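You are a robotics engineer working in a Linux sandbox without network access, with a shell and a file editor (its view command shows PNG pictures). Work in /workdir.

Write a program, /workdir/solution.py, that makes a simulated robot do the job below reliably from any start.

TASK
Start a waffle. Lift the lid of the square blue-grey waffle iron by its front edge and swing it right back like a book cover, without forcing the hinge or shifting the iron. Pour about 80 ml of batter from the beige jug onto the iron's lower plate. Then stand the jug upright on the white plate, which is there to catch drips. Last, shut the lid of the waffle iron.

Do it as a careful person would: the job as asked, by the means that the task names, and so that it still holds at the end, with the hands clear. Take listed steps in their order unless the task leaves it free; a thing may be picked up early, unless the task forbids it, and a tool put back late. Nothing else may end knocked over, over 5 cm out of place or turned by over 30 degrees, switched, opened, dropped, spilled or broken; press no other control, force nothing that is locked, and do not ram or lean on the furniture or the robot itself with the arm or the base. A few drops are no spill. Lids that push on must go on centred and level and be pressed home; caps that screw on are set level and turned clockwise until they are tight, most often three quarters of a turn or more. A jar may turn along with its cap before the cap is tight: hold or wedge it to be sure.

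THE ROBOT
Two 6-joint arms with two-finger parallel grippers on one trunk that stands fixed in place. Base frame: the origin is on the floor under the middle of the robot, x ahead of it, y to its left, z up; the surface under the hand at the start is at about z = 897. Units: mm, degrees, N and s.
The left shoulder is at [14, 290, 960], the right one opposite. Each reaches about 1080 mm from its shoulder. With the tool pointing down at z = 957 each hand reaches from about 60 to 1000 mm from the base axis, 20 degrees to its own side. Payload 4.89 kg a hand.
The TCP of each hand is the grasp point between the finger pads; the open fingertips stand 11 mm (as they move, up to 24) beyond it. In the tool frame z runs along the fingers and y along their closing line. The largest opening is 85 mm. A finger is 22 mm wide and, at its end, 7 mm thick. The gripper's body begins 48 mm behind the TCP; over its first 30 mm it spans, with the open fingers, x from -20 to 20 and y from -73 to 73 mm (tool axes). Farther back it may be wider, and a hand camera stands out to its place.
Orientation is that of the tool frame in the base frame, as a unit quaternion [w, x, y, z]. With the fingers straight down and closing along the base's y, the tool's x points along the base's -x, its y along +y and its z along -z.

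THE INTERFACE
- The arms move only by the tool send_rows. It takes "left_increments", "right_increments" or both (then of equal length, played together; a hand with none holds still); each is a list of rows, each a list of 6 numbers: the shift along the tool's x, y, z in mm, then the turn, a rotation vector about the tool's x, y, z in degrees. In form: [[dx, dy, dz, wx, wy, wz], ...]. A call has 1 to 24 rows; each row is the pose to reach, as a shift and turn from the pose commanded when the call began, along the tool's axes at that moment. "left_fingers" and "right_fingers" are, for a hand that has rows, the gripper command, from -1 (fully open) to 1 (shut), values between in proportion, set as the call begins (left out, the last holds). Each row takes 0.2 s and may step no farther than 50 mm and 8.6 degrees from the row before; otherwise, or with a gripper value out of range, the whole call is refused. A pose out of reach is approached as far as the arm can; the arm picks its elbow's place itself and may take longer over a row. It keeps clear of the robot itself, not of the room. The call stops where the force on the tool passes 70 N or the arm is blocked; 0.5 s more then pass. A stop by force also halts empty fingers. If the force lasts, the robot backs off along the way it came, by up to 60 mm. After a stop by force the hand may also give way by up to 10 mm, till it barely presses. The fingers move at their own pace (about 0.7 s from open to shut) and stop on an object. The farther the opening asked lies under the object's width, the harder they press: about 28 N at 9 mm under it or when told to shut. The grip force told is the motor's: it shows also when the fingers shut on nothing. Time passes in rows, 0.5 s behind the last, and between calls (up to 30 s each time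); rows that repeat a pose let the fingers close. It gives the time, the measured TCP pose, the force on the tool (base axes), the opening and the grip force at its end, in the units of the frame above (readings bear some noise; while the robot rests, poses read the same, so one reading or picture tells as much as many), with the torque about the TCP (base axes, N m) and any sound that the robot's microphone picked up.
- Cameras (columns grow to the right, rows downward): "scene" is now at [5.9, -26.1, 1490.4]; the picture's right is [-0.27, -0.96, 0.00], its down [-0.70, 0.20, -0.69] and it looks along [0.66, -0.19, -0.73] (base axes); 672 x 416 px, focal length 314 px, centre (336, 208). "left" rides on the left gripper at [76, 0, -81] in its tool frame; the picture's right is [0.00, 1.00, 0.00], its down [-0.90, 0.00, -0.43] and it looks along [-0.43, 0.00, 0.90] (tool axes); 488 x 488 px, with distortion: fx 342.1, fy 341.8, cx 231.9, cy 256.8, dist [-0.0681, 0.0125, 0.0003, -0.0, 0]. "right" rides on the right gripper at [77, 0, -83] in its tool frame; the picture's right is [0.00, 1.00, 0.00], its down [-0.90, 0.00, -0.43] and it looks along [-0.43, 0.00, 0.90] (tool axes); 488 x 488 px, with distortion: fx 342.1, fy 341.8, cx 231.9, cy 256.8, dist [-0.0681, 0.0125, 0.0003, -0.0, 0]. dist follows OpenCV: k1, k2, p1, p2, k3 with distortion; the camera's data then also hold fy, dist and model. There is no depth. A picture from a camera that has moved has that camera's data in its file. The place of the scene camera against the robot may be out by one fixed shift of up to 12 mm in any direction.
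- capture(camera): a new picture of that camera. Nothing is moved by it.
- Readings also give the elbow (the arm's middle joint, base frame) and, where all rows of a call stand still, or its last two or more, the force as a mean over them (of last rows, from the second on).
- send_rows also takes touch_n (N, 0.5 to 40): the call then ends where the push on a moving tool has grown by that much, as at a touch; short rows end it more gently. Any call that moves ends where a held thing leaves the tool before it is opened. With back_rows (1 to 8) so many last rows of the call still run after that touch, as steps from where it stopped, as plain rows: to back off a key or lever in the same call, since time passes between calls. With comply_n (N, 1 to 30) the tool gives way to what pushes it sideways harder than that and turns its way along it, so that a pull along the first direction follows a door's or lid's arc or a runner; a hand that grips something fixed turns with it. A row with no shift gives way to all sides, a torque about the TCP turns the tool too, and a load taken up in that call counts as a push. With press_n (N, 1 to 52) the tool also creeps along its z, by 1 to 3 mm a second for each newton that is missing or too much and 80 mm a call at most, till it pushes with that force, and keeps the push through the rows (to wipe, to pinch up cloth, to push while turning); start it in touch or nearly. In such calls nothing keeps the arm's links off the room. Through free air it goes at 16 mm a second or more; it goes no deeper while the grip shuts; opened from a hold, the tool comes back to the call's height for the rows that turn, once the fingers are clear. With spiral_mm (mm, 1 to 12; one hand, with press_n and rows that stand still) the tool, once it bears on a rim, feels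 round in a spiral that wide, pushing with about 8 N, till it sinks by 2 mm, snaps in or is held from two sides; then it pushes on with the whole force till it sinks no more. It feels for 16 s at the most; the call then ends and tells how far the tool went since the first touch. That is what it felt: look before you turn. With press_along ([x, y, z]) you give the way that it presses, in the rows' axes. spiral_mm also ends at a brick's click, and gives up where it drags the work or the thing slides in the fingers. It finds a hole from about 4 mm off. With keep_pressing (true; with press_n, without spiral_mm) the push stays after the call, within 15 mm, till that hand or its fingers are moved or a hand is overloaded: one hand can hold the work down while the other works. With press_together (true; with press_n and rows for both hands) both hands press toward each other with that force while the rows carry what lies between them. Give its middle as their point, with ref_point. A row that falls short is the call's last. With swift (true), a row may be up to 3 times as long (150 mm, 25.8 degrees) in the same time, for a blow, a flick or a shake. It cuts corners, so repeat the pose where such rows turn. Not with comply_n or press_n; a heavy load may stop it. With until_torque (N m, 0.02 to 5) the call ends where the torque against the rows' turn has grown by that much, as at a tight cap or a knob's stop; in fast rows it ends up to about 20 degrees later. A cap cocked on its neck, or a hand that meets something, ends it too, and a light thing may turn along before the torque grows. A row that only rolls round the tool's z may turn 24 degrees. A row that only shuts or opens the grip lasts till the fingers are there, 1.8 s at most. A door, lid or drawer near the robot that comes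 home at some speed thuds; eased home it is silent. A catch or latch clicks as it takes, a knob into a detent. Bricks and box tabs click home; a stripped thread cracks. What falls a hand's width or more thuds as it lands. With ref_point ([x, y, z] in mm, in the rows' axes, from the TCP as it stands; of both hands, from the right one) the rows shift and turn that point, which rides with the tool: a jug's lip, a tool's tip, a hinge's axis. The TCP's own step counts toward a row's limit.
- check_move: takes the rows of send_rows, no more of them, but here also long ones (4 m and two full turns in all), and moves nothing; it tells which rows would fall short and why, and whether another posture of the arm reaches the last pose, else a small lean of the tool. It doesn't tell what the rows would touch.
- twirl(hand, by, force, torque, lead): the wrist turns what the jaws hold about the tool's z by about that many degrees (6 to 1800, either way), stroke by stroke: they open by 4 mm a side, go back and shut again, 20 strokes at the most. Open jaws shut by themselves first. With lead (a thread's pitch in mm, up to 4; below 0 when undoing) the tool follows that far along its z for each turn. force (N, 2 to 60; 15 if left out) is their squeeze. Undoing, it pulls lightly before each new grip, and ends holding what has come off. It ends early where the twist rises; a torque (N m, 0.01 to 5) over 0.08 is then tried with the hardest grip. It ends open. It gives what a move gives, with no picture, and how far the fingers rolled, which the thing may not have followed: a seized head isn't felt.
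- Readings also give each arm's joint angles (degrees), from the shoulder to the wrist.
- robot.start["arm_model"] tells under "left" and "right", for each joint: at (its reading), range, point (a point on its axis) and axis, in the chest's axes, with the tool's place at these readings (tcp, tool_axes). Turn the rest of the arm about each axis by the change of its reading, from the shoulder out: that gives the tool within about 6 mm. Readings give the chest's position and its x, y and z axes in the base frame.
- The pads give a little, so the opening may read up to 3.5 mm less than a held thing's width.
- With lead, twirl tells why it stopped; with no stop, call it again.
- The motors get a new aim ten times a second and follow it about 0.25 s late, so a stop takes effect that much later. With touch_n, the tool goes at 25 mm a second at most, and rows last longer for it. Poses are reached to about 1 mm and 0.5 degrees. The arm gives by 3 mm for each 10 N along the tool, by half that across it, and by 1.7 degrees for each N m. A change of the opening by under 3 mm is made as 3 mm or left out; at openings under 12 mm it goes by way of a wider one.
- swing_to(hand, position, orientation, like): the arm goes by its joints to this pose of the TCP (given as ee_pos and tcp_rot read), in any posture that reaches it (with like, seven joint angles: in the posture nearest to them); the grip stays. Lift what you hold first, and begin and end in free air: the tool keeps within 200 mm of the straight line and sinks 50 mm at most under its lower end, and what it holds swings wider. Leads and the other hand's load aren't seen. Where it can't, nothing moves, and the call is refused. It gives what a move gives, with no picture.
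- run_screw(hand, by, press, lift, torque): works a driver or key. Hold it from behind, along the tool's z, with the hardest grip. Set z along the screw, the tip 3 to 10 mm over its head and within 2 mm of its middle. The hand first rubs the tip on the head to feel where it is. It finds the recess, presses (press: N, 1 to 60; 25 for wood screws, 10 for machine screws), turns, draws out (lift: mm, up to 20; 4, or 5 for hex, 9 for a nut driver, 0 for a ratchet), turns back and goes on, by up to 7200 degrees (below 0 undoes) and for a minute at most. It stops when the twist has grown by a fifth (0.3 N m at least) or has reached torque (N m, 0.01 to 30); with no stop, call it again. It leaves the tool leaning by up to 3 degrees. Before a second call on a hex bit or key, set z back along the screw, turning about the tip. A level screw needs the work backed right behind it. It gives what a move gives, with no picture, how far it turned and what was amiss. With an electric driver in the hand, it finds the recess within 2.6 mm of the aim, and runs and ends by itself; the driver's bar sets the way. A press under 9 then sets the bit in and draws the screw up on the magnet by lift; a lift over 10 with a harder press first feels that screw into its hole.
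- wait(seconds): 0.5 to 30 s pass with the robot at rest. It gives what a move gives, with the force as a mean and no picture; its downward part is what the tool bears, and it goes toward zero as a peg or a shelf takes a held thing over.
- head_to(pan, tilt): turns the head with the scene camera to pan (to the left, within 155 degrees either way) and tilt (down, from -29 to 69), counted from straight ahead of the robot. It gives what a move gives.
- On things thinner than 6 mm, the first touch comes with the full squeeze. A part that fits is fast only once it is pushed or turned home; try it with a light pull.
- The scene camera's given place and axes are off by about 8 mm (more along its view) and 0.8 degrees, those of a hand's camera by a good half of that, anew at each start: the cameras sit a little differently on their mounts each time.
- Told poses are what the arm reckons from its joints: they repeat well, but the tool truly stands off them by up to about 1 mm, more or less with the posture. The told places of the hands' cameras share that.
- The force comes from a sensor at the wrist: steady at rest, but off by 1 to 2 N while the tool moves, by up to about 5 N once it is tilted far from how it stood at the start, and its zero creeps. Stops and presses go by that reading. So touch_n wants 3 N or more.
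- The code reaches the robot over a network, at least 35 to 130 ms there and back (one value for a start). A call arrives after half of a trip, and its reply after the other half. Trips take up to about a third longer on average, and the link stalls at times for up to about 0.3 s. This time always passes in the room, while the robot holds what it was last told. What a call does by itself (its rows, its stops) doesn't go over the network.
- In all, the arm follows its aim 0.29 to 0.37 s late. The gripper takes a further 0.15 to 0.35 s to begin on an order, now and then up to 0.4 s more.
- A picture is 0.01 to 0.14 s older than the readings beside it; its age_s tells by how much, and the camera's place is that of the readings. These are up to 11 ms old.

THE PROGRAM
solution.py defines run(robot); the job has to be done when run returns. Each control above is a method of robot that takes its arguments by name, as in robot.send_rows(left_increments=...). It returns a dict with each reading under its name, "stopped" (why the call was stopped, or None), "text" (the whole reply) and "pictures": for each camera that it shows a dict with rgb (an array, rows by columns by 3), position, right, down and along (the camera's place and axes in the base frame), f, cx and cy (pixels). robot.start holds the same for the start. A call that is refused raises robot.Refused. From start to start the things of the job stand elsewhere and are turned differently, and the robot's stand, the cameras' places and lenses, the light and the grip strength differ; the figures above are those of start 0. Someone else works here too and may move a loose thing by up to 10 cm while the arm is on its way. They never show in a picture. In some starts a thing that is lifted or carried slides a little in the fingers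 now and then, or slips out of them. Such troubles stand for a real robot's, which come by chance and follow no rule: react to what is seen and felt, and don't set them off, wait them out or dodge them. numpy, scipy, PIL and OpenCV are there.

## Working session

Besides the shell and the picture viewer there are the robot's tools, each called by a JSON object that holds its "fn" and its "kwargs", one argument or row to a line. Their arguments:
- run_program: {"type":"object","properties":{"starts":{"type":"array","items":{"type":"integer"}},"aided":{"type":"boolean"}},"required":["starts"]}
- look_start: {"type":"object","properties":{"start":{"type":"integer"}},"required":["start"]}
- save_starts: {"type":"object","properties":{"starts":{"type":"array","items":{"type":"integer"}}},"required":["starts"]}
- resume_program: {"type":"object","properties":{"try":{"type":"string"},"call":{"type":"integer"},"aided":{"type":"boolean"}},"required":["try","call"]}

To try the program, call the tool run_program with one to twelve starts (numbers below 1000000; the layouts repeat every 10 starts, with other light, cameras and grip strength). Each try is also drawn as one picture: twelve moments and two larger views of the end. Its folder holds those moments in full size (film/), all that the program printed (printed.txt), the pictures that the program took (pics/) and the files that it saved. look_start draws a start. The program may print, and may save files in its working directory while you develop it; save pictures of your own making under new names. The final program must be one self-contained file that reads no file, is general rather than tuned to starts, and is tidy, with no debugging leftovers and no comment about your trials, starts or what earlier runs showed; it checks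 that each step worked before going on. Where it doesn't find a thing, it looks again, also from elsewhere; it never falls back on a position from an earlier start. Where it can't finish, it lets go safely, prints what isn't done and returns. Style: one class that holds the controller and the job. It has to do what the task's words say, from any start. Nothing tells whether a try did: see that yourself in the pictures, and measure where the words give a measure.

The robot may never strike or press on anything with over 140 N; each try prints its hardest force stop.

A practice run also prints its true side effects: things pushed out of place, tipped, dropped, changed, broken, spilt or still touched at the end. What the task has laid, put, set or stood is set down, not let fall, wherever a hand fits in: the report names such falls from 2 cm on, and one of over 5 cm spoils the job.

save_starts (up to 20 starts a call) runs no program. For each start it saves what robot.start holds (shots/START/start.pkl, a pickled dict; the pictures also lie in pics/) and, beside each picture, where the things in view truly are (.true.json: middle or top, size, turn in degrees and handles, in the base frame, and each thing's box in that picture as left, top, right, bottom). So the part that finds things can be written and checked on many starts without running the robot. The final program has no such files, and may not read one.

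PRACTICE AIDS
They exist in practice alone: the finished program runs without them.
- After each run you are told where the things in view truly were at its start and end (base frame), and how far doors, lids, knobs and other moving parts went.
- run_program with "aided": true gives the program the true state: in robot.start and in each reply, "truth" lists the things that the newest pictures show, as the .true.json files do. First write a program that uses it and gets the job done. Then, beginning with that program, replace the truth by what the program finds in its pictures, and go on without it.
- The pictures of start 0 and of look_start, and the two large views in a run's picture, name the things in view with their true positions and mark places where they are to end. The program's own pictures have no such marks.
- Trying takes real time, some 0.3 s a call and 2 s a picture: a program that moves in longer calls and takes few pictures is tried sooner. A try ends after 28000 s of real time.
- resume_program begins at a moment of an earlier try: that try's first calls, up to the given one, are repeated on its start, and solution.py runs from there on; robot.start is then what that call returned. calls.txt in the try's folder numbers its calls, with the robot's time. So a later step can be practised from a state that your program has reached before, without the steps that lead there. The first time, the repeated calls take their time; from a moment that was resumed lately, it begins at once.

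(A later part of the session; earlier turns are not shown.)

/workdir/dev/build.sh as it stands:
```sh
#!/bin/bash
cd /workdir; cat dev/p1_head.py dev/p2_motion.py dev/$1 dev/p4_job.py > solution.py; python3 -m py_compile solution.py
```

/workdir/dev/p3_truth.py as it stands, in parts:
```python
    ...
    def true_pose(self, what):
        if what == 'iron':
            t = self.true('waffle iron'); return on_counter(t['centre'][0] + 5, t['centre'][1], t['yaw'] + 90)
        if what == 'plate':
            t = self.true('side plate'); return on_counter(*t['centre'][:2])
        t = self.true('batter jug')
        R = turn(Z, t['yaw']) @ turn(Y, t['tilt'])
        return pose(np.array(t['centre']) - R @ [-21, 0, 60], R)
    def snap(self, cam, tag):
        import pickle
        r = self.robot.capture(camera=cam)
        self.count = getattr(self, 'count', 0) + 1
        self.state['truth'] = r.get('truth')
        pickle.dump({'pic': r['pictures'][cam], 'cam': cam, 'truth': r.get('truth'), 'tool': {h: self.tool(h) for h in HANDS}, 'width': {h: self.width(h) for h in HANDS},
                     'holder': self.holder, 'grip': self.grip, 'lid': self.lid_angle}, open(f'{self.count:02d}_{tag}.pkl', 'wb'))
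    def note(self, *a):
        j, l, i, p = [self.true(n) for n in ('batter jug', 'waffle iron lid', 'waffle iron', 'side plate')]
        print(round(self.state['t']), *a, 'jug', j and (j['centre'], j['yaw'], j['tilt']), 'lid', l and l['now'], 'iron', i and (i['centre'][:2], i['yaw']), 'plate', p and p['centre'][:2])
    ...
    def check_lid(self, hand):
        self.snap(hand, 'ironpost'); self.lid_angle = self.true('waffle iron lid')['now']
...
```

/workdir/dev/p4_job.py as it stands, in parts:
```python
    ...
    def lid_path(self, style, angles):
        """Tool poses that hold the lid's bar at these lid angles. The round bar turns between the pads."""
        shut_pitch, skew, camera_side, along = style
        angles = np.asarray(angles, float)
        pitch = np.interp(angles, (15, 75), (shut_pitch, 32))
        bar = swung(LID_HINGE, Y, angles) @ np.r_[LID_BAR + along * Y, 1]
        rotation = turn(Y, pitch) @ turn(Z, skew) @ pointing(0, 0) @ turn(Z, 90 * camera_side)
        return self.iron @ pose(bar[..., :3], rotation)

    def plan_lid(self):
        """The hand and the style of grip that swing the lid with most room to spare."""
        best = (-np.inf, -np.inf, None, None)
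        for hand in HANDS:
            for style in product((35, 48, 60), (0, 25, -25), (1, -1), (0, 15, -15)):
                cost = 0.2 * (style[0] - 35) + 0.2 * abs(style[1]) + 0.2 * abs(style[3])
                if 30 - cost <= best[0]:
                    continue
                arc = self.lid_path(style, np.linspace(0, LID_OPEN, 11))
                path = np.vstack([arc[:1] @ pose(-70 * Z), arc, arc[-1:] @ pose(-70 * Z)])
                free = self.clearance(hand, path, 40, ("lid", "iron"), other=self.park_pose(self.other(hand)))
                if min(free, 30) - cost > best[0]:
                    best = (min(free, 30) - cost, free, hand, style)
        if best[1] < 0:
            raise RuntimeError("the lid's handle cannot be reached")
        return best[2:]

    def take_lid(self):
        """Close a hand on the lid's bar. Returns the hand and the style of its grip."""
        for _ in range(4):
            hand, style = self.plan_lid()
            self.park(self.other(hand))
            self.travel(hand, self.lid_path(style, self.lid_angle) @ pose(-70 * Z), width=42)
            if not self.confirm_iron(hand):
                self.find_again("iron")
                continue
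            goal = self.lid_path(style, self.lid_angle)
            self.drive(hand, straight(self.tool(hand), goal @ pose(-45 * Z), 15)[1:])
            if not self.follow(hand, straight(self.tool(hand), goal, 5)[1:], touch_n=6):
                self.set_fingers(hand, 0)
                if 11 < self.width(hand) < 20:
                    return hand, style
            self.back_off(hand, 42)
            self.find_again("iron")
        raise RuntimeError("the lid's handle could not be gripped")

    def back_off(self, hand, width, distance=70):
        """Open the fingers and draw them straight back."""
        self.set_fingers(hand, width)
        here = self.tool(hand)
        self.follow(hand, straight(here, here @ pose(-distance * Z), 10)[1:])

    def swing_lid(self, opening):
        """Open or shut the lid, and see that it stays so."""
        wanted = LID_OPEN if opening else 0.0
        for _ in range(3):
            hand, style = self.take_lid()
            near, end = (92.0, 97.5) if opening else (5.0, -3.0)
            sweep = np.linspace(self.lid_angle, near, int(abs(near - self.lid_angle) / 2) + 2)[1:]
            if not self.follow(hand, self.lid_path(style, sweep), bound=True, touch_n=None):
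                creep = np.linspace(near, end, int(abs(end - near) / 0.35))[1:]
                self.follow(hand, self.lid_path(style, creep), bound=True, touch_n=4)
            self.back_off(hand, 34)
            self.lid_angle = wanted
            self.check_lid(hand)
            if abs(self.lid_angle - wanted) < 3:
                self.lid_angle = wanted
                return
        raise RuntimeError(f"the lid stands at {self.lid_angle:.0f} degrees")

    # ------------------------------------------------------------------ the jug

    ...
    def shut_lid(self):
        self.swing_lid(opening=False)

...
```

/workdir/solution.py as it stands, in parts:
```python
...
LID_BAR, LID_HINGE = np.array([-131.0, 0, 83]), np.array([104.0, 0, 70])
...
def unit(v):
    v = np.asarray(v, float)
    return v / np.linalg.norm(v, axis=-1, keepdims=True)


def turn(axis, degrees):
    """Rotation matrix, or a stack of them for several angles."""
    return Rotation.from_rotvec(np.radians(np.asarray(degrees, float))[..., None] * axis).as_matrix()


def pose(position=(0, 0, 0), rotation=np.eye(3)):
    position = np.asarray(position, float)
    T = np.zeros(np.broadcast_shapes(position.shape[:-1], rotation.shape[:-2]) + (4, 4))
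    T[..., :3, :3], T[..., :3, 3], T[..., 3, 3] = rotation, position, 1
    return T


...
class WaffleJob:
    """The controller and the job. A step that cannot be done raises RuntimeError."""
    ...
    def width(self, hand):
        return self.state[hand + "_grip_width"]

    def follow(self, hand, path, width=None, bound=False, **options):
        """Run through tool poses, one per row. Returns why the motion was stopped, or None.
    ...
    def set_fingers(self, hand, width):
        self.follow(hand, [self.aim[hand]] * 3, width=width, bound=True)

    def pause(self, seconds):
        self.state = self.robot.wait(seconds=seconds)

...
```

{"fn": "run_program", "kwargs": {
  "starts": [2,4],
  "aided": true
}}

```text
start 2: the program ran to its end; ended at 250 s after 85 calls; force stops 0; side effects: none; picture: runs/008_start2/film.png
truly, at the start (base frame, mm): waffle iron lid middle [766.0, 0.0, 979.0], turned to -0.0 degrees (shut 0.0, open 100.0); batter jug middle [546.0, -130.0, 957.0], turned -61.0 degrees; waffle iron middle [761.0, 0.0, 929.0], turned -90.0 degrees; side plate middle [518.0, 93.0, 908.0], turned -84.0 degrees
truly, at the end (base frame, mm): waffle iron lid middle [766.0, 0.0, 979.0], turned to -0.0 degrees (shut 0.0, open 100.0); batter jug middle [497.0, 89.0, 965.0], turned 10.0 degrees; waffle iron middle [761.0, 0.0, 929.0], turned -90.0 degrees; side plate middle [518.0, 93.0, 908.0], turned -84.0 degrees; sandwich middle [527.0, 369.0, 931.0], turned -90.0 degrees
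truly, parts that move: waffle iron lid turns from 0 (shut) to 100 (open) degrees: -0 at the start, -0 to 99.6 on the way, -0 at the end; waffle iron switch turns from -25 (shut) to 25 (open) degrees: -25 at the start, -25 to -25 on the way, -25 at the end; citrus press ram slides from 0 (shut) to 70 (open) mm: -0 at the start, -0 to -0 on the way, -0 at the end; sandwich press switch turns from -7 (shut) to 7 (open) degrees: -7 at the start, -7 to -7 on the way, -7 at the end; tableware top drawer slides from 0 (shut) to 440 (open) mm: 0 at the start, 0 to 0 on the way, 0 at the end; sandwich press lid turns from 0 (shut) to 100 (open) degrees: -0 at the start, -0 to -0 on the way, -0 at the end; citrus press lever turns from 0 (shut) to 90 (open) degrees: -0 at the start, -0 to -0 on the way, -0 at the end
8 find the iron, the jug and the plate jug ([546.0, -130.0, 957.0], -61.0, 0) lid -0.0 iron ([761.0, 0.0], -90.0) plate [518.0, 93.0]
18 ironpre left jug ([546.0, -130.0, 957.0], -61.0, 0) lid -0.0 iron ([761.0, 0.0], -90.0) plate [518.0, 93.0]
43 open the lid jug ([546.0, -130.0, 957.0], -61.0, 0) lid 98.6 iron ([761.0, 0.0], -90.0) plate [518.0, 93.0]
65 jugpre left jug ([546.0, -130.0, 957.0], -61.0, 0) lid 98.6 iron ([761.0, 0.0], -90.0) plate [518.0, 93.0]
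89 level [ 2.3 -0.5 -7.2] jug ([509.0, -4.0, 1041.0], 10.0, 1) lid 98.6 iron ([761.0, 0.0], -90.0) plate [518.0, 93.0]
117 pouring 63.179134574653375 jug ([663.0, -18.0, 1063.0], 11.0, 63) lid 98.9 iron ([761.0, 0.0], -90.0) plate [518.0, 93.0]
137 level [ 2.5 -0.  -5.7] jug ([510.0, -4.0, 1041.0], 11.0, 1) lid 98.9 iron ([761.0, 0.0], -90.0) plate [518.0, 93.0]
poured 52 ml of 260 ml
165 pouring 65.43327945285138 jug ([665.0, -17.0, 1063.0], 11.0, 65) lid 99.1 iron ([761.0, 0.0], -90.0) plate [518.0, 93.0]
185 level [ 2.6 -0.6 -5.8] jug ([509.0, -4.0, 1042.0], 11.0, 1) lid 99.1 iron ([761.0, 0.0], -90.0) plate [518.0, 93.0]
poured 80 ml of 260 ml
190 pour the batter jug ([509.0, -4.0, 1042.0], 11.0, 1) lid 99.1 iron ([761.0, 0.0], -90.0) plate [518.0, 93.0]
199 landed jug ([497.0, 90.0, 965.0], 11.0, 1) lid 99.1 iron ([761.0, 0.0], -90.0) plate [518.0, 93.0]
215 stand the jug on the plate jug ([497.0, 89.0, 965.0], 10.0, 0) lid 99.1 iron ([761.0, 0.0], -90.0) plate [518.0, 93.0]
220 ironpre left jug ([497.0, 89.0, 965.0], 10.0, 0) lid 99.1 iron ([761.0, 0.0], -90.0) plate [518.0, 93.0]
245 shut the lid jug ([497.0, 89.0, 965.0], 10.0, 0) lid -0.0 iron ([761.0, 0.0], -90.0) plate [518.0, 93.0]

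start 4: the program ran to its end; ended at 242 s after 85 calls; force stops 0; side effects: none; picture: runs/008_start4/film.png
truly, at the start (base frame, mm): waffle iron lid middle [716.0, 100.0, 979.0], turned to -0.0 degrees (shut 0.0, open 100.0); batter jug middle [503.0, -185.0, 957.0], turned 122.0 degrees; waffle iron middle [711.0, 100.0, 929.0], turned -90.0 degrees; side plate middle [455.0, 222.0, 908.0], turned 87.0 degrees; citrus press ram middle [720.0, -230.0, 1161.0], slid to -0.0 (shut 0.0, open 70.0)
truly, at the end (base frame, mm): waffle iron lid middle [695.0, 99.0, 979.0], turned to -0.0 degrees (shut 0.0, open 100.0); batter jug middle [475.0, 215.0, 965.0], turned 161.0 degrees; waffle iron middle [691.0, 99.0, 929.0], turned -90.0 degrees; side plate middle [455.0, 222.0, 908.0], turned 87.0 degrees; sandwich middle [477.0, 469.0, 931.0], turned -90.0 degrees; sandwich board middle [480.0, 469.0, 903.0], turned -90.0 degrees; gas button middle [710.0, -510.0, 1289.0], slid to -0.0 (shut 0.0, open 5.0); soda maker head middle [716.0, -510.0, 1262.0], slid to 0.5 (shut 0.0, open 110.0)
truly, parts that move: waffle iron lid turns from 0 (shut) to 100 (open) degrees: -0 at the start, -0 to 98.4 on the way, -0 at the end; citrus press ram slides from 0 (shut) to 70 (open) mm: -0 at the start, -0 to -0 on the way, -0 at the end; soda maker head slides from 0 (shut) to 110 (open) mm: 0.5 at the start, 0.5 to 0.5 on the way, 0.5 at the end; gas button slides from 0 (shut) to 5 (open) mm: -0 at the start, -0 to -0 on the way, -0 at the end; waffle iron switch turns from -25 (shut) to 25 (open) degrees: -25 at the start, -25 to -25 on the way, -25 at the end; sandwich press switch turns from -7 (shut) to 7 (open) degrees: -7 at the start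, -7 to -7 on the way, -7 at the end; tableware top drawer slides from 0 (shut) to 440 (open) mm: 0 at the start, 0 to 0 on the way, 0 at the end; sandwich press lid turns from 0 (shut) to 100 (open) degrees: -0 at the start, -0 to -0 on the way, -0 at the end
7 find the iron, the jug and the plate jug ([503.0, -185.0, 957.0], 122.0, 0) lid -0.0 iron ([711.0, 100.0], -90.0) plate [455.0, 222.0]
16 ironpre left jug ([503.0, -185.0, 957.0], 122.0, 0) lid -0.0 iron ([711.0, 100.0], -90.0) plate [455.0, 222.0]
40 open the lid jug ([503.0, -185.0, 957.0], 122.0, 0) lid 97.3 iron ([711.0, 100.0], -90.0) plate [455.0, 222.0]
56 jugpre right jug ([503.0, -185.0, 957.0], 122.0, 0) lid 97.3 iron ([711.0, 100.0], -90.0) plate [455.0, 222.0]
79 level [ 1.2  0.1 -4.4] jug ([483.0, 78.0, 1042.0], 101.0, 1) lid 97.3 iron ([711.0, 100.0], -90.0) plate [455.0, 222.0]
107 pouring 63.179134574653375 jug ([716.0, -4.0, 1062.0], 92.0, 63) lid 97.4 iron ([711.0, 100.0], -90.0) plate [455.0, 222.0]
127 level [ 1.6 -0.4 -3.9] jug ([484.0, 78.0, 1041.0], 101.0, 1) lid 97.4 iron ([711.0, 100.0], -90.0) plate [455.0, 222.0]
poured 52 ml of 260 ml
155 pouring 65.43327945285138 jug ([715.0, -3.0, 1062.0], 93.0, 65) lid 97.6 iron ([711.0, 100.0], -90.0) plate [455.0, 222.0]
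176 level [ 1.5 -0.2 -3.5] jug ([484.0, 78.0, 1041.0], 101.0, 1) lid 97.7 iron ([711.0, 100.0], -90.0) plate [455.0, 222.0]
poured 80 ml of 260 ml
180 pour the batter jug ([484.0, 78.0, 1041.0], 101.0, 1) lid 97.7 iron ([711.0, 100.0], -90.0) plate [455.0, 222.0]
191 landed jug ([475.0, 214.0, 965.0], 161.0, 1) lid 97.7 iron ([711.0, 100.0], -90.0) plate [455.0, 222.0]
208 stand the jug on the plate jug ([475.0, 215.0, 965.0], 161.0, 0) lid 97.7 iron ([711.0, 100.0], -90.0) plate [455.0, 222.0]
214 ironpre left jug ([475.0, 215.0, 965.0], 161.0, 0) lid 97.7 iron ([711.0, 100.0], -90.0) plate [455.0, 222.0]
238 shut the lid jug ([475.0, 215.0, 965.0], 161.0, 0) lid -0.0 iron ([691.0, 99.0], -90.0) plate [455.0, 222.0]
```

```bash
cd /workdir; python3 - <<'E'
s=open('dev/p4_job.py').read()
a=s.index('    def swing_lid(self, opening):'); b=s.index('    # ------------------------------------------------------------------ the jug')
s=s[:a]+'''    def force(self, hand):
        return np.array(self.state.get(hand + "_mean force", self.state[hand + "_contact_force"]), float)

    def lead_lid(self, hand, style, end, zero):
        """Lead the gripped lid to an angle in short arcs, giving way to any pull towards or away from the hinge."""
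        offset = np.zeros(3)
        marks = np.linspace(self.lid_angle, end, int(abs(end - self.lid_angle) / 6) + 2)
        for start, stop in zip(marks, marks[1:]):
            radial = self.iron[:3, :3] @ turn(Y, start) @ unit(LID_BAR - LID_HINGE)
            force = self.force(hand) - zero
            self.note('arc', round(start), 'rad', round(force @ radial, 1), np.round(force, 1), np.round(offset, 1), self.width(hand))
            if np.linalg.norm(force) > 25 or self.width(hand) < 8:
                return None
            change = np.clip(0.18 * (force @ radial), -2, 2) * radial + 0.1 * (force @ self.iron[:3, 1]) * self.iron[:3, 1]
            shares = np.array([0.2, 0.4, 0.6, 0.8, 1, 1, 1])
            path = pose(offset + shares[:, None] * change) @ self.lid_path(style, start + shares * (stop - start))
            offset += change
            if self.follow(hand, path, bound=True):
                return None
        return offset

    def swing_lid(self, opening):
        """Open or shut the lid, and see that it stays so."""
        for _ in range(3):
            hand, style, zero = self.take_lid()
            near, end = (94.0, 98.0) if opening else (5.0, -4.0)
            offset = self.lead_lid(hand, style, near, zero)
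            if offset is not None:
                creep = np.linspace(near, end, 25)[1:]
                self.follow(hand, pose(offset) @ self.lid_path(style, creep), bound=True, touch_n=4)
            self.note('end', self.state['stopped'], np.round(self.force(hand) - zero, 1), [l for l in self.state['text'].split('\\n') if 'sound' in l])
            self.back_off(hand, 34)
            self.lid_angle = end if opening else 0.0
            self.check_lid(hand)
            if self.lid_angle > 95 if opening else self.lid_angle < 2:
                return
        raise RuntimeError(f"the lid stands at {self.lid_angle:.0f} degrees")

'''+s[b:]
s=s.replace('''touch_n=6):
                self.set_fingers(hand, 0)
                if 11 < self.width(hand) < 20:
                    return hand, style''','''touch_n=6):
                self.pause(0.5)
                zero = self.force(hand)
                self.set_fingers(hand, 0)
                if 11 < self.width(hand) < 20:
                    return hand, style, zero''')
s=s.replace("Returns the hand and the style of its grip.","Returns the hand, the style of its grip and its force reading without load.")
s=s.replace("return self.iron @ pose(bar[..., :3], rotation)","return self.iron @ pose(bar[..., :3], rotation) @ pose(-3 * Z)")
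s=s.replace("cost = 0.2 * (style[0] - 35) + 0.2 * abs(style[1]) + 0.2 * abs(style[3])","cost = 0.45 * (style[0] - 35) + 0.2 * abs(style[1]) + 0.2 * abs(style[3])")
open('dev/p4_job.py','w').write(s)
E
dev/build.sh p3_truth.py; grep -n capture runs/008_start4/calls.txt | tail -5
cat >> solution.py <<'E'

def run(robot):
    J = WaffleJob(robot); J.snap('scene', 'x')
    J.room = J.iron = J.true_pose('iron'); J.jug = J.true_pose('jug'); J.plate = J.true_pose('plate'); J.lid_angle = 100
    print(J.plan_lid())
    J.shut_lid()
E
```

```text
60:60 175.7 s capture
70:70 203.4 s capture
73:73 208.6 s capture
75:75 213.6 s capture
84:84 237.6 s capture
```

```bash
cd /workdir; ls; ls dev runs; wc -l dev/p*.py solution.py; cat dev/build.sh
```

```text
__pycache__
dev
pics
runs
shots
solution.py
start0
dev:
base.py
build.sh
dbg.py
e1.py
e2.py
e3.py
e4.py
e5.py
e6.py
fake.py
g1.py
g2.py
g3.py
k0.py
k1.py
k2.py
m0.png
m12.png
m18.png
m6.png
mont.py
p1_head.py
p2_motion.py
p3_truth.py
p4_job.py
summ.py
v.png

runs:
002_start0
003_start0
004_start0
005_start0
006_start0
007_start0
008_start2
008_start4
  123 dev/p1_head.py
  234 dev/p2_motion.py
   62 dev/p3_truth.py
  325 dev/p4_job.py
  750 solution.py
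 1494 total
#!/bin/bash
cd /workdir; cat dev/p1_head.py dev/p2_motion.py dev/$1 dev/p4_job.py > solution.py; python3 -m py_compile solution.py
```

```bash
cd /workdir; cat dev/p1_head.py dev/p2_motion.py
```

```text
"""Start a waffle: open the iron, pour 80 ml of batter, stand the jug on the plate, shut the iron.

Poses are 4x4 matrices in the base frame (mm, degrees). The frames of the things lie on the counter:
the iron's under the middle of its pan with x towards the hinge, the jug's under its axis with x
towards the spout, the plate's under its middle.
"""
from itertools import product

import cv2
import numpy as np
from scipy import ndimage
from scipy.spatial.transform import Rotation

HANDS = ("left", "right")
X, Y, Z = np.eye(3)
COUNTER_Z = 897.0
PORTION_ML = 80.0

# The right arm; the left one is its mirror image.
SHOULDER = np.array([60.0, -420.0, 960.0])
UPPER_ARM, FOREARM, WRIST_SIDE, WRIST_LINK, TOOL_LENGTH = 425.0, 392.0, 134.0, 100.0, 242.0
TOOL_AT_ZERO = np.array([[-1.0, 0, 0], [0, 0, 1], [0, 1, 0]])
JOINT_RANGE = np.array([[-165, 165], [-90, 107], [14, 158], [-60, 235], [18, 162], [-168, 168]], float)
MIRROR = np.diag([1.0, -1, 1, 1])
CAMERA_IN_TOOL = np.array([76.5, 0, -82.0])
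SIGHT_IN_TOOL = np.array([-0.233, 0, 0.972])  # a line of sight that passes clear of the fingers

# The things, each in its own frame.
LID_BAR, LID_HINGE = np.array([-131.0, 0, 83]), np.array([104.0, 0, 70])
LID_OPEN = 100.0
PAN_TOP, PAN_HALF = 64.0, 96.0
JUG_HEIGHT, JUG_RADIUS = 120.0, 52.0
JUG_FLOOR, JUG_BORE = 4.0, (45.5, 49.5)  # inner radius at the floor and at the rim
JUG_BAR, JUG_BAR_LEAN = np.array([-86.5, 0, 68]), 2.5
JUG_SAG = 3.5  # degrees by which the jug droops in the soft pads
CARRY_HEIGHT = 84.0

# Space that the arms leave to the room and to the iron's neighbours: boxes in the iron's frame.
FAR = 3000.0
ROOM = {
    "counter": [((-345, -FAR, -FAR), (FAR, FAR, 0))],
    "wall": [((270, -FAR, 0), (FAR, FAR, FAR)), ((-50, -FAR, 600), (FAR, FAR, FAR))],
    "neighbours": [((-65, -FAR, 0), (FAR, -270, FAR)), ((-105, -FAR, 0), (FAR, -240, 25)),
                   ((-170, 190, 0), (FAR, FAR, 130)), ((-170, 560, 0), (FAR, FAR, 260)),
                   ((-320, 275, 0), (FAR, FAR, 60))],
}


def unit(v):
    v = np.asarray(v, float)
    return v / np.linalg.norm(v, axis=-1, keepdims=True)


def turn(axis, degrees):
    """Rotation matrix, or a stack of them for several angles."""
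    return Rotation.from_rotvec(np.radians(np.asarray(degrees, float))[..., None] * axis).as_matrix()


def pose(position=(0, 0, 0), rotation=np.eye(3)):
    position = np.asarray(position, float)
    T = np.zeros(np.broadcast_shapes(position.shape[:-1], rotation.shape[:-2]) + (4, 4))
    T[..., :3, :3], T[..., :3, 3], T[..., 3, 3] = rotation, position, 1
    return T


def apply(T, points):
    return np.asarray(points, float) @ np.swapaxes(T[..., :3, :3], -1, -2) + T[..., None, :3, 3]


def swung(centre, axis, degrees):
    """The motion that turns about an axis through a given point."""
    return pose(centre, turn(axis, degrees)) @ pose(-np.asarray(centre, float))


def on_counter(x, y, yaw=0.0, height=0.0):
    return pose((x, y, COUNTER_Z + height), turn(Z, yaw))


def heading(vector):
    return np.degrees(np.arctan2(vector[1], vector[0]))


def pointing(azimuth, pitch):
    """Tool orientation: fingers towards the azimuth, pitched down, closing level, camera underneath."""
    return turn(Z, azimuth) @ turn(Y, pitch + 90)


def gap(a, b):
    """Distance and angle between two poses."""
    angle = Rotation.from_matrix(a[:3, :3].T @ b[:3, :3]).magnitude()
    return np.linalg.norm(a[:3, 3] - b[:3, 3]), np.degrees(angle)


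def straight(a, b, mm, degrees=4.0):
    """Poses from a to b along a straight line, in steps no longer than those given."""
    distance, angle = gap(a, b)
    s = np.linspace(0, 1, int(np.ceil(max(distance / mm, angle / degrees, 1))) + 1)[:, None]
    spin = Rotation.from_matrix(a[:3, :3].T @ b[:3, :3]).as_rotvec()
    return pose(a[:3, 3] + s * (b[:3, 3] - a[:3, 3]), a[:3, :3] @ Rotation.from_rotvec(s * spin).as_matrix())


def circle(radius, z, angles):
    a = np.radians(angles)
    return np.stack(np.broadcast_arrays(radius * np.cos(a), radius * np.sin(a), z), -1)


def run(robot):
    WaffleJob(robot).run()


class WaffleJob:
    """The controller and the job. A step that cannot be done raises RuntimeError."""

    def __init__(self, robot):
        self.robot = robot
        self.state = robot.start
        self.aim = {hand: self.tool(hand) for hand in HANDS}
        self.room = self.iron = self.jug = self.plate = None
        self.lid_angle = 0.0
        self.holder = None  # the hand that has the jug
        self.grip = None  # that hand's pose in the jug's frame
        self.mount = {camera: np.zeros(6) for camera in HANDS + ("scene",)}

    # ------------------------------------------------------------------ arm model

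    @staticmethod
    def joints(hand, T):
        """Joint angles for a stack of tool poses; NaN where the pose is out of reach."""
        if hand == "left":
            T = MIRROR @ T @ MIRROR
        wrist = T[:, :3, 3] - TOOL_LENGTH * T[:, :3, 2] - SHOULDER
        radius = np.maximum(np.hypot(wrist[:, 0], wrist[:, 1]), WRIST_SIDE)
        q1 = np.arctan2(wrist[:, 1], wrist[:, 0]) - np.arcsin(WRIST_SIDE / radius)
        M = turn(Z, -np.degrees(q1)) @ T[:, :3, :3] @ TOOL_AT_ZERO.T
        q5 = np.arccos(np.clip(M[:, 1, 1], -1, 1))
        q6 = np.arctan2(-M[:, 1, 0], M[:, 1, 2])
        link = np.arctan2(-M[:, 0, 1], -M[:, 2, 1])
        out = np.sqrt(radius ** 2 - WRIST_SIDE ** 2) - WRIST_LINK * np.cos(link)
        up = wrist[:, 2] + WRIST_LINK * np.sin(link)
        cosine = (out ** 2 + up ** 2 - UPPER_ARM ** 2 - FOREARM ** 2) / (2 * UPPER_ARM * FOREARM)
        q3 = np.arccos(np.where(np.abs(cosine) <= 1, cosine, np.nan))
        q2 = np.arctan2(out, up) - np.arctan2(FOREARM * np.sin(q3), UPPER_ARM + FOREARM * np.cos(q3))
        return np.degrees(np.stack([q1, q2, q3, q2 + q3 - link, q5, q6], 1))

    @staticmethod
    def forward(hand, q):
        """Tool poses, and the centres and radii of spheres that cover the arm, for a stack of joint angles."""
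        link_frame = turn(Y, q[:, 1] + q[:, 2] - q[:, 3])
        link = link_frame @ X
        elbow = turn(Y, q[:, 1]) @ (UPPER_ARM * Z)
        wrist = elbow + turn(Y, q[:, 1] + q[:, 2]) @ (FOREARM * Z)
        balls = [(s * elbow + 138 * Y, 58) for s in np.linspace(0, 1, 7)] + [(elbow + 70 * Y, 62), (elbow, 60)]
        balls += [(elbow + s * (wrist - elbow) + 7 * Y, 45) for s in np.linspace(0.15, 0.85, 6)]
        balls += [(wrist - 12 * Y, 47), (wrist + 60 * Y, 45)]
        balls += [(wrist + WRIST_SIDE * Y + s * link, 47) for s in (-15, 45)]
        base = pose(SHOULDER, turn(Z, q[:, 0]))
        centres = apply(base, np.stack([centre for centre, _ in balls], 1))
        rotation = link_frame @ turn(X, -q[:, 4]) @ turn(Y, q[:, 5]) @ TOOL_AT_ZERO
        T = base @ pose(wrist + WRIST_SIDE * Y + WRIST_LINK * link, rotation) @ pose(TOOL_LENGTH * Z)
        if hand == "left":
            T, centres = MIRROR @ T @ MIRROR, centres * (1, -1, 1)
        return T, centres, np.array([radius for _, radius in balls], float)

    def bodies(self, hand, T, width):
        """Spheres (centres, radii) for the arm, the gripper's body and the fingers along a path."""
        _, arm, arm_radii = self.forward(hand, self.joints(hand, T))
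        body = np.array([(0, 0, z, 45) for z in (-100, -145, -190, -230, -262)]
                        + [(80, 0, -92, 32), (45, 0, -110, 28), (0, 0, -70, 28)], float)
        fingers = np.array([(0, side * (width / 2 * share + y), z, radius) for side in (1, -1)
                            for share, y, z, radius in ((1, 4, 10, 13), (1, 9, -15, 15), (0.5, 32, -45, 22),
                                                        (0.3, 35, -72, 22))])
        return {"arm": (arm, arm_radii), "hand": (apply(T, body[:, :3]), body[:, 3]),
                "fingers": (apply(T, fingers[:, :3]), fingers[:, 3])}

    @staticmethod
    def jug_spheres(jug):
        points = np.vstack([circle(r, z, np.arange(0, 360, 30)) for r, z in ((45, 4), (47, 60), (48, 116))]
                           + [[(62, 0, 116), (-89, 0, 40), (-89, 0, 100)]])
        return apply(jug, points), np.full(len(points), 5.0)

    # ------------------------------------------------------------------ clearance

    def solids(self):
        """What stands about: name -> list of (frame, low corner, high corner, corner radius)."""
        solids = {}
        if self.room is None:
            return {"counter": [(on_counter(0, 0), (300, -FAR, -FAR), (FAR, FAR, 150), 0),
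                                (on_counter(0, 0), (620, -FAR, -FAR), (FAR, FAR, FAR), 0)]}
        for name, boxes in ROOM.items():
            solids[name] = [(self.room, low, high, 0) for low, high in boxes]
        lid = self.iron @ swung(LID_HINGE, Y, self.lid_angle)
        solids["iron"] = [(self.iron, (-128, -100, 0), (115, 100, 40), 0),
                          (self.iron, (-PAN_HALF, -PAN_HALF, 0), (115, PAN_HALF, PAN_TOP), 0)]
        solids["lid"] = [(lid, (-96, -96, 64), (110, 96, 100), 0), (lid, (-139, -55, 75), (-96, 55, 91), 0)]
        if self.plate is not None:
            solids["plate"] = [(self.plate, (0, 0, 0), (0, 0, 21), 103)]
        if self.jug is not None and self.holder is None:
            solids["jug"] = [(self.jug, (0, 0, 0), (0, 0, JUG_HEIGHT), JUG_RADIUS),
                             (self.jug, (-89, 0, 24), (60, 0, 110), 6)]
        return solids

    @staticmethod
    def solid_distance(solid, centres, radii):
        frame, low, high, rounding = solid
        local = (centres - frame[:3, 3]) @ frame[:3, :3]
        beyond = np.maximum(np.maximum(low - local, local - high), 0)
        level = np.maximum(np.hypot(beyond[..., 0], beyond[..., 1]) - rounding, 0)
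        return (np.hypot(level, beyond[..., 2]) - radii).min()

    @staticmethod
    def sphere_distance(a, b):
        return (np.linalg.norm(a[0][:, :, None] - b[0][:, None], axis=-1) - a[1][:, None] - b[1]).min()

    def clearance(self, hand, path, width=45.0, touching=(), grip=None, other=None):
        """The least free space in mm along a path of tool poses; -inf if the arm cannot follow it.

        touching names the solids that the fingers, or the jug held with grip, are meant to reach.
        other is the pose of the other hand, if not its present one."""
        path = np.reshape(path, (-1, 4, 4))
        q = self.joints(hand, path)
        if not np.all((q > JOINT_RANGE[:, 0]) & (q < JOINT_RANGE[:, 1])) or np.any(np.abs(np.diff(q[:, 5])) > 170):
            return -np.inf
        parts = self.bodies(hand, path, width)
        if grip is not None:
            parts["jug"] = self.jug_spheres(path @ np.linalg.inv(grip))
        far_hand = self.other(hand)
        far_pose = (self.aim[far_hand] if other is None else other)[None]
        far_parts = list(self.bodies(far_hand, far_pose, 85).values())
        if self.holder == far_hand:
            far_parts.append(self.jug_spheres(far_pose @ np.linalg.inv(self.grip)))
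        own_arm = parts["arm"][0][:, :-4], parts["arm"][1][:-4]
        trunk = (np.eye(4), (-200, -110, 0), (110, 110, 1700), 0)
        free = []
        for part, spheres in parts.items():
            for name, solids in self.solids().items():
                if part == "jug" and name == "jug" or part in ("fingers", "jug") and name in touching:
                    continue
                if part == "hand" and name in touching and name in ("jug", "lid"):
                    continue
                allowance = -15 if part == "arm" else 10 if part == "jug" else 0
                free += [self.solid_distance(solid, *spheres) + allowance for solid in solids]
            free += [self.sphere_distance(spheres, far) - 20 for far in far_parts]
            free.append(self.solid_distance(trunk, *spheres))
            if part != "arm":
                free.append(self.sphere_distance(spheres, own_arm) + 15)
        return min(free)

    # ------------------------------------------------------------------ motion

    @staticmethod
    def other(hand):
        return HANDS[hand == "left"]

    def tool(self, hand):
        w, x, y, z = self.state[hand + "_tcp_rot"]
        return pose(self.state[hand + "_ee_pos"], Rotation.from_quat([x, y, z, w]).as_matrix())

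    def width(self, hand):
        return self.state[hand + "_grip_width"]

    def follow(self, hand, path, width=None, bound=False, **options):
        """Run through tool poses, one per row. Returns why the motion was stopped, or None.

        A hand that is bound to the lid goes on from its last aim rather than from its measured pose."""
        for first in range(0, len(path), 24):
            part = np.asarray(path[first:first + 24])
            origin = self.aim[hand] if bound or first else self.tool(hand)
            steps = np.linalg.inv(origin) @ part
            rows = np.hstack([steps[:, :3, 3], np.degrees(Rotation.from_matrix(steps[:, :3, :3]).as_rotvec())])
            call = {hand + "_increments": rows.round(3).tolist()}
            if width is not None:
                call[hand + "_fingers"] = float(np.clip(1 - width / 42.5, -1, 1))
            self.state = self.robot.send_rows(**call, **options)
            if self.state["stopped"]:
                self.aim[hand] = self.tool(hand)
                return self.state["stopped"]
            self.aim[hand] = part[-1]
        return None

    def drive(self, hand, path, **options):
        """Follow a path on which nothing is to be met."""
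        stop = self.follow(hand, path, **options)
        distance, angle = gap(self.tool(hand), path[-1])
        if stop or distance > 12 or angle > 4:
            raise RuntimeError(f"the {hand} arm did not get through: {stop or 'it fell short'}")

    def set_fingers(self, hand, width):
        self.follow(hand, [self.aim[hand]] * 3, width=width, bound=True)

    def pause(self, seconds):
        self.state = self.robot.wait(seconds=seconds)

    def joint_route(self, hand, poses):
        """Tool poses along straight lines in joint space through the given poses."""
        corners = self.joints(hand, np.array(poses))
        if np.isnan(corners).any():
            return None
        q = np.vstack([np.linspace(a, b, int(np.abs(b - a).max()) + 2) for a, b in zip(corners, corners[1:])])
        T = self.forward(hand, q)[0]
        shift = np.linalg.norm(np.diff(T[:, :3, 3], axis=0), axis=1)
        spin = Rotation.from_matrix(np.swapaxes(T[:-1, :3, :3], 1, 2) @ T[1:, :3, :3]).magnitude()
        rows = np.r_[0, np.cumsum(np.maximum(shift / 36, np.degrees(spin) / 7))]
        marks = np.linspace(0, rows[-1], int(np.ceil(rows[-1])) + 1)
        return self.forward(hand, np.stack([np.interp(marks, rows, column) for column in q.T], 1))[0]

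    def travel(self, hand, goal, width=None):
        """Take an empty hand through free air, by a detour if that leaves more room."""
        start = self.tool(hand)
        if max(gap(start, goal)) < 1:
            return self.set_fingers(hand, width) if width is not None else None
        span = max(self.width(hand), width or 0)
        enough = min(35, self.clearance(hand, start, span) - 3, self.clearance(hand, goal, span) - 3)
        offsets = [None, (0, 0, 70), (-40, 0, 150), (-110, 0, 60), (-60, 0, 240)]
        detours = sorted(product((False, True), range(5), range(5)), key=lambda d: 3 * d[0] + d[1] + d[2])
        best, most = None, -np.inf
        for by_park, leave, arrive in detours:
            poses = [start] + ([pose(offsets[leave]) @ start] if leave else [])
            poses += [self.park_pose(hand)] * by_park + ([pose(offsets[arrive]) @ goal] if arrive else []) + [goal]
            path = self.joint_route(hand, poses)
            free = -np.inf if path is None else self.clearance(hand, path[1:], span)
            if free > most:
                best, most = path, free
            if most >= max(enough, 3):
                break
        if most < min(enough, 0) or best is None:
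            raise RuntimeError(f"no free way for the {hand} arm")
        self.drive(hand, list(best[1:]) + [goal], width=width)

    @staticmethod
    def park_pose(hand):
        side = 1 if hand == "left" else -1
        return pose((270, side * 470, 1270), pointing(0, 90))

    def park(self, hand):
        self.travel(hand, self.park_pose(hand))

    def viewpoint(self, hands, target, distances, pitches, azimuths, other=None):
        """The best (clearance, hand, tool pose) from which a hand camera sees a point, preferring early options."""
        best = (-np.inf, -np.inf, None, None)
        for hand, distance, pitch, azimuth in product(hands, distances, pitches, azimuths):
            rotation = pointing(azimuth, pitch)
            T = pose(target - rotation @ (CAMERA_IN_TOOL + distance * SIGHT_IN_TOOL), rotation)
            free = self.clearance(hand, T, 85, other=other)
            merit = (min(free, 30) - 0.02 * abs(azimuth - azimuths[0]) - 0.3 * abs(pitch - pitches[0])
                     - 0.1 * abs(distance - distances[0]))
            if merit > best[0]:
                best = (merit, free, hand, T)
        return best[1:]

    def go_and_look(self, hands, target, distances, pitches, azimuths):
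        """Point a hand camera at a target. Returns the hand."""
        free, hand, T = self.viewpoint(hands, target, distances, pitches, azimuths)
        if free < 5:
            raise RuntimeError("no free place to look from")
        self.travel(hand, T, width=85)
        return hand
```

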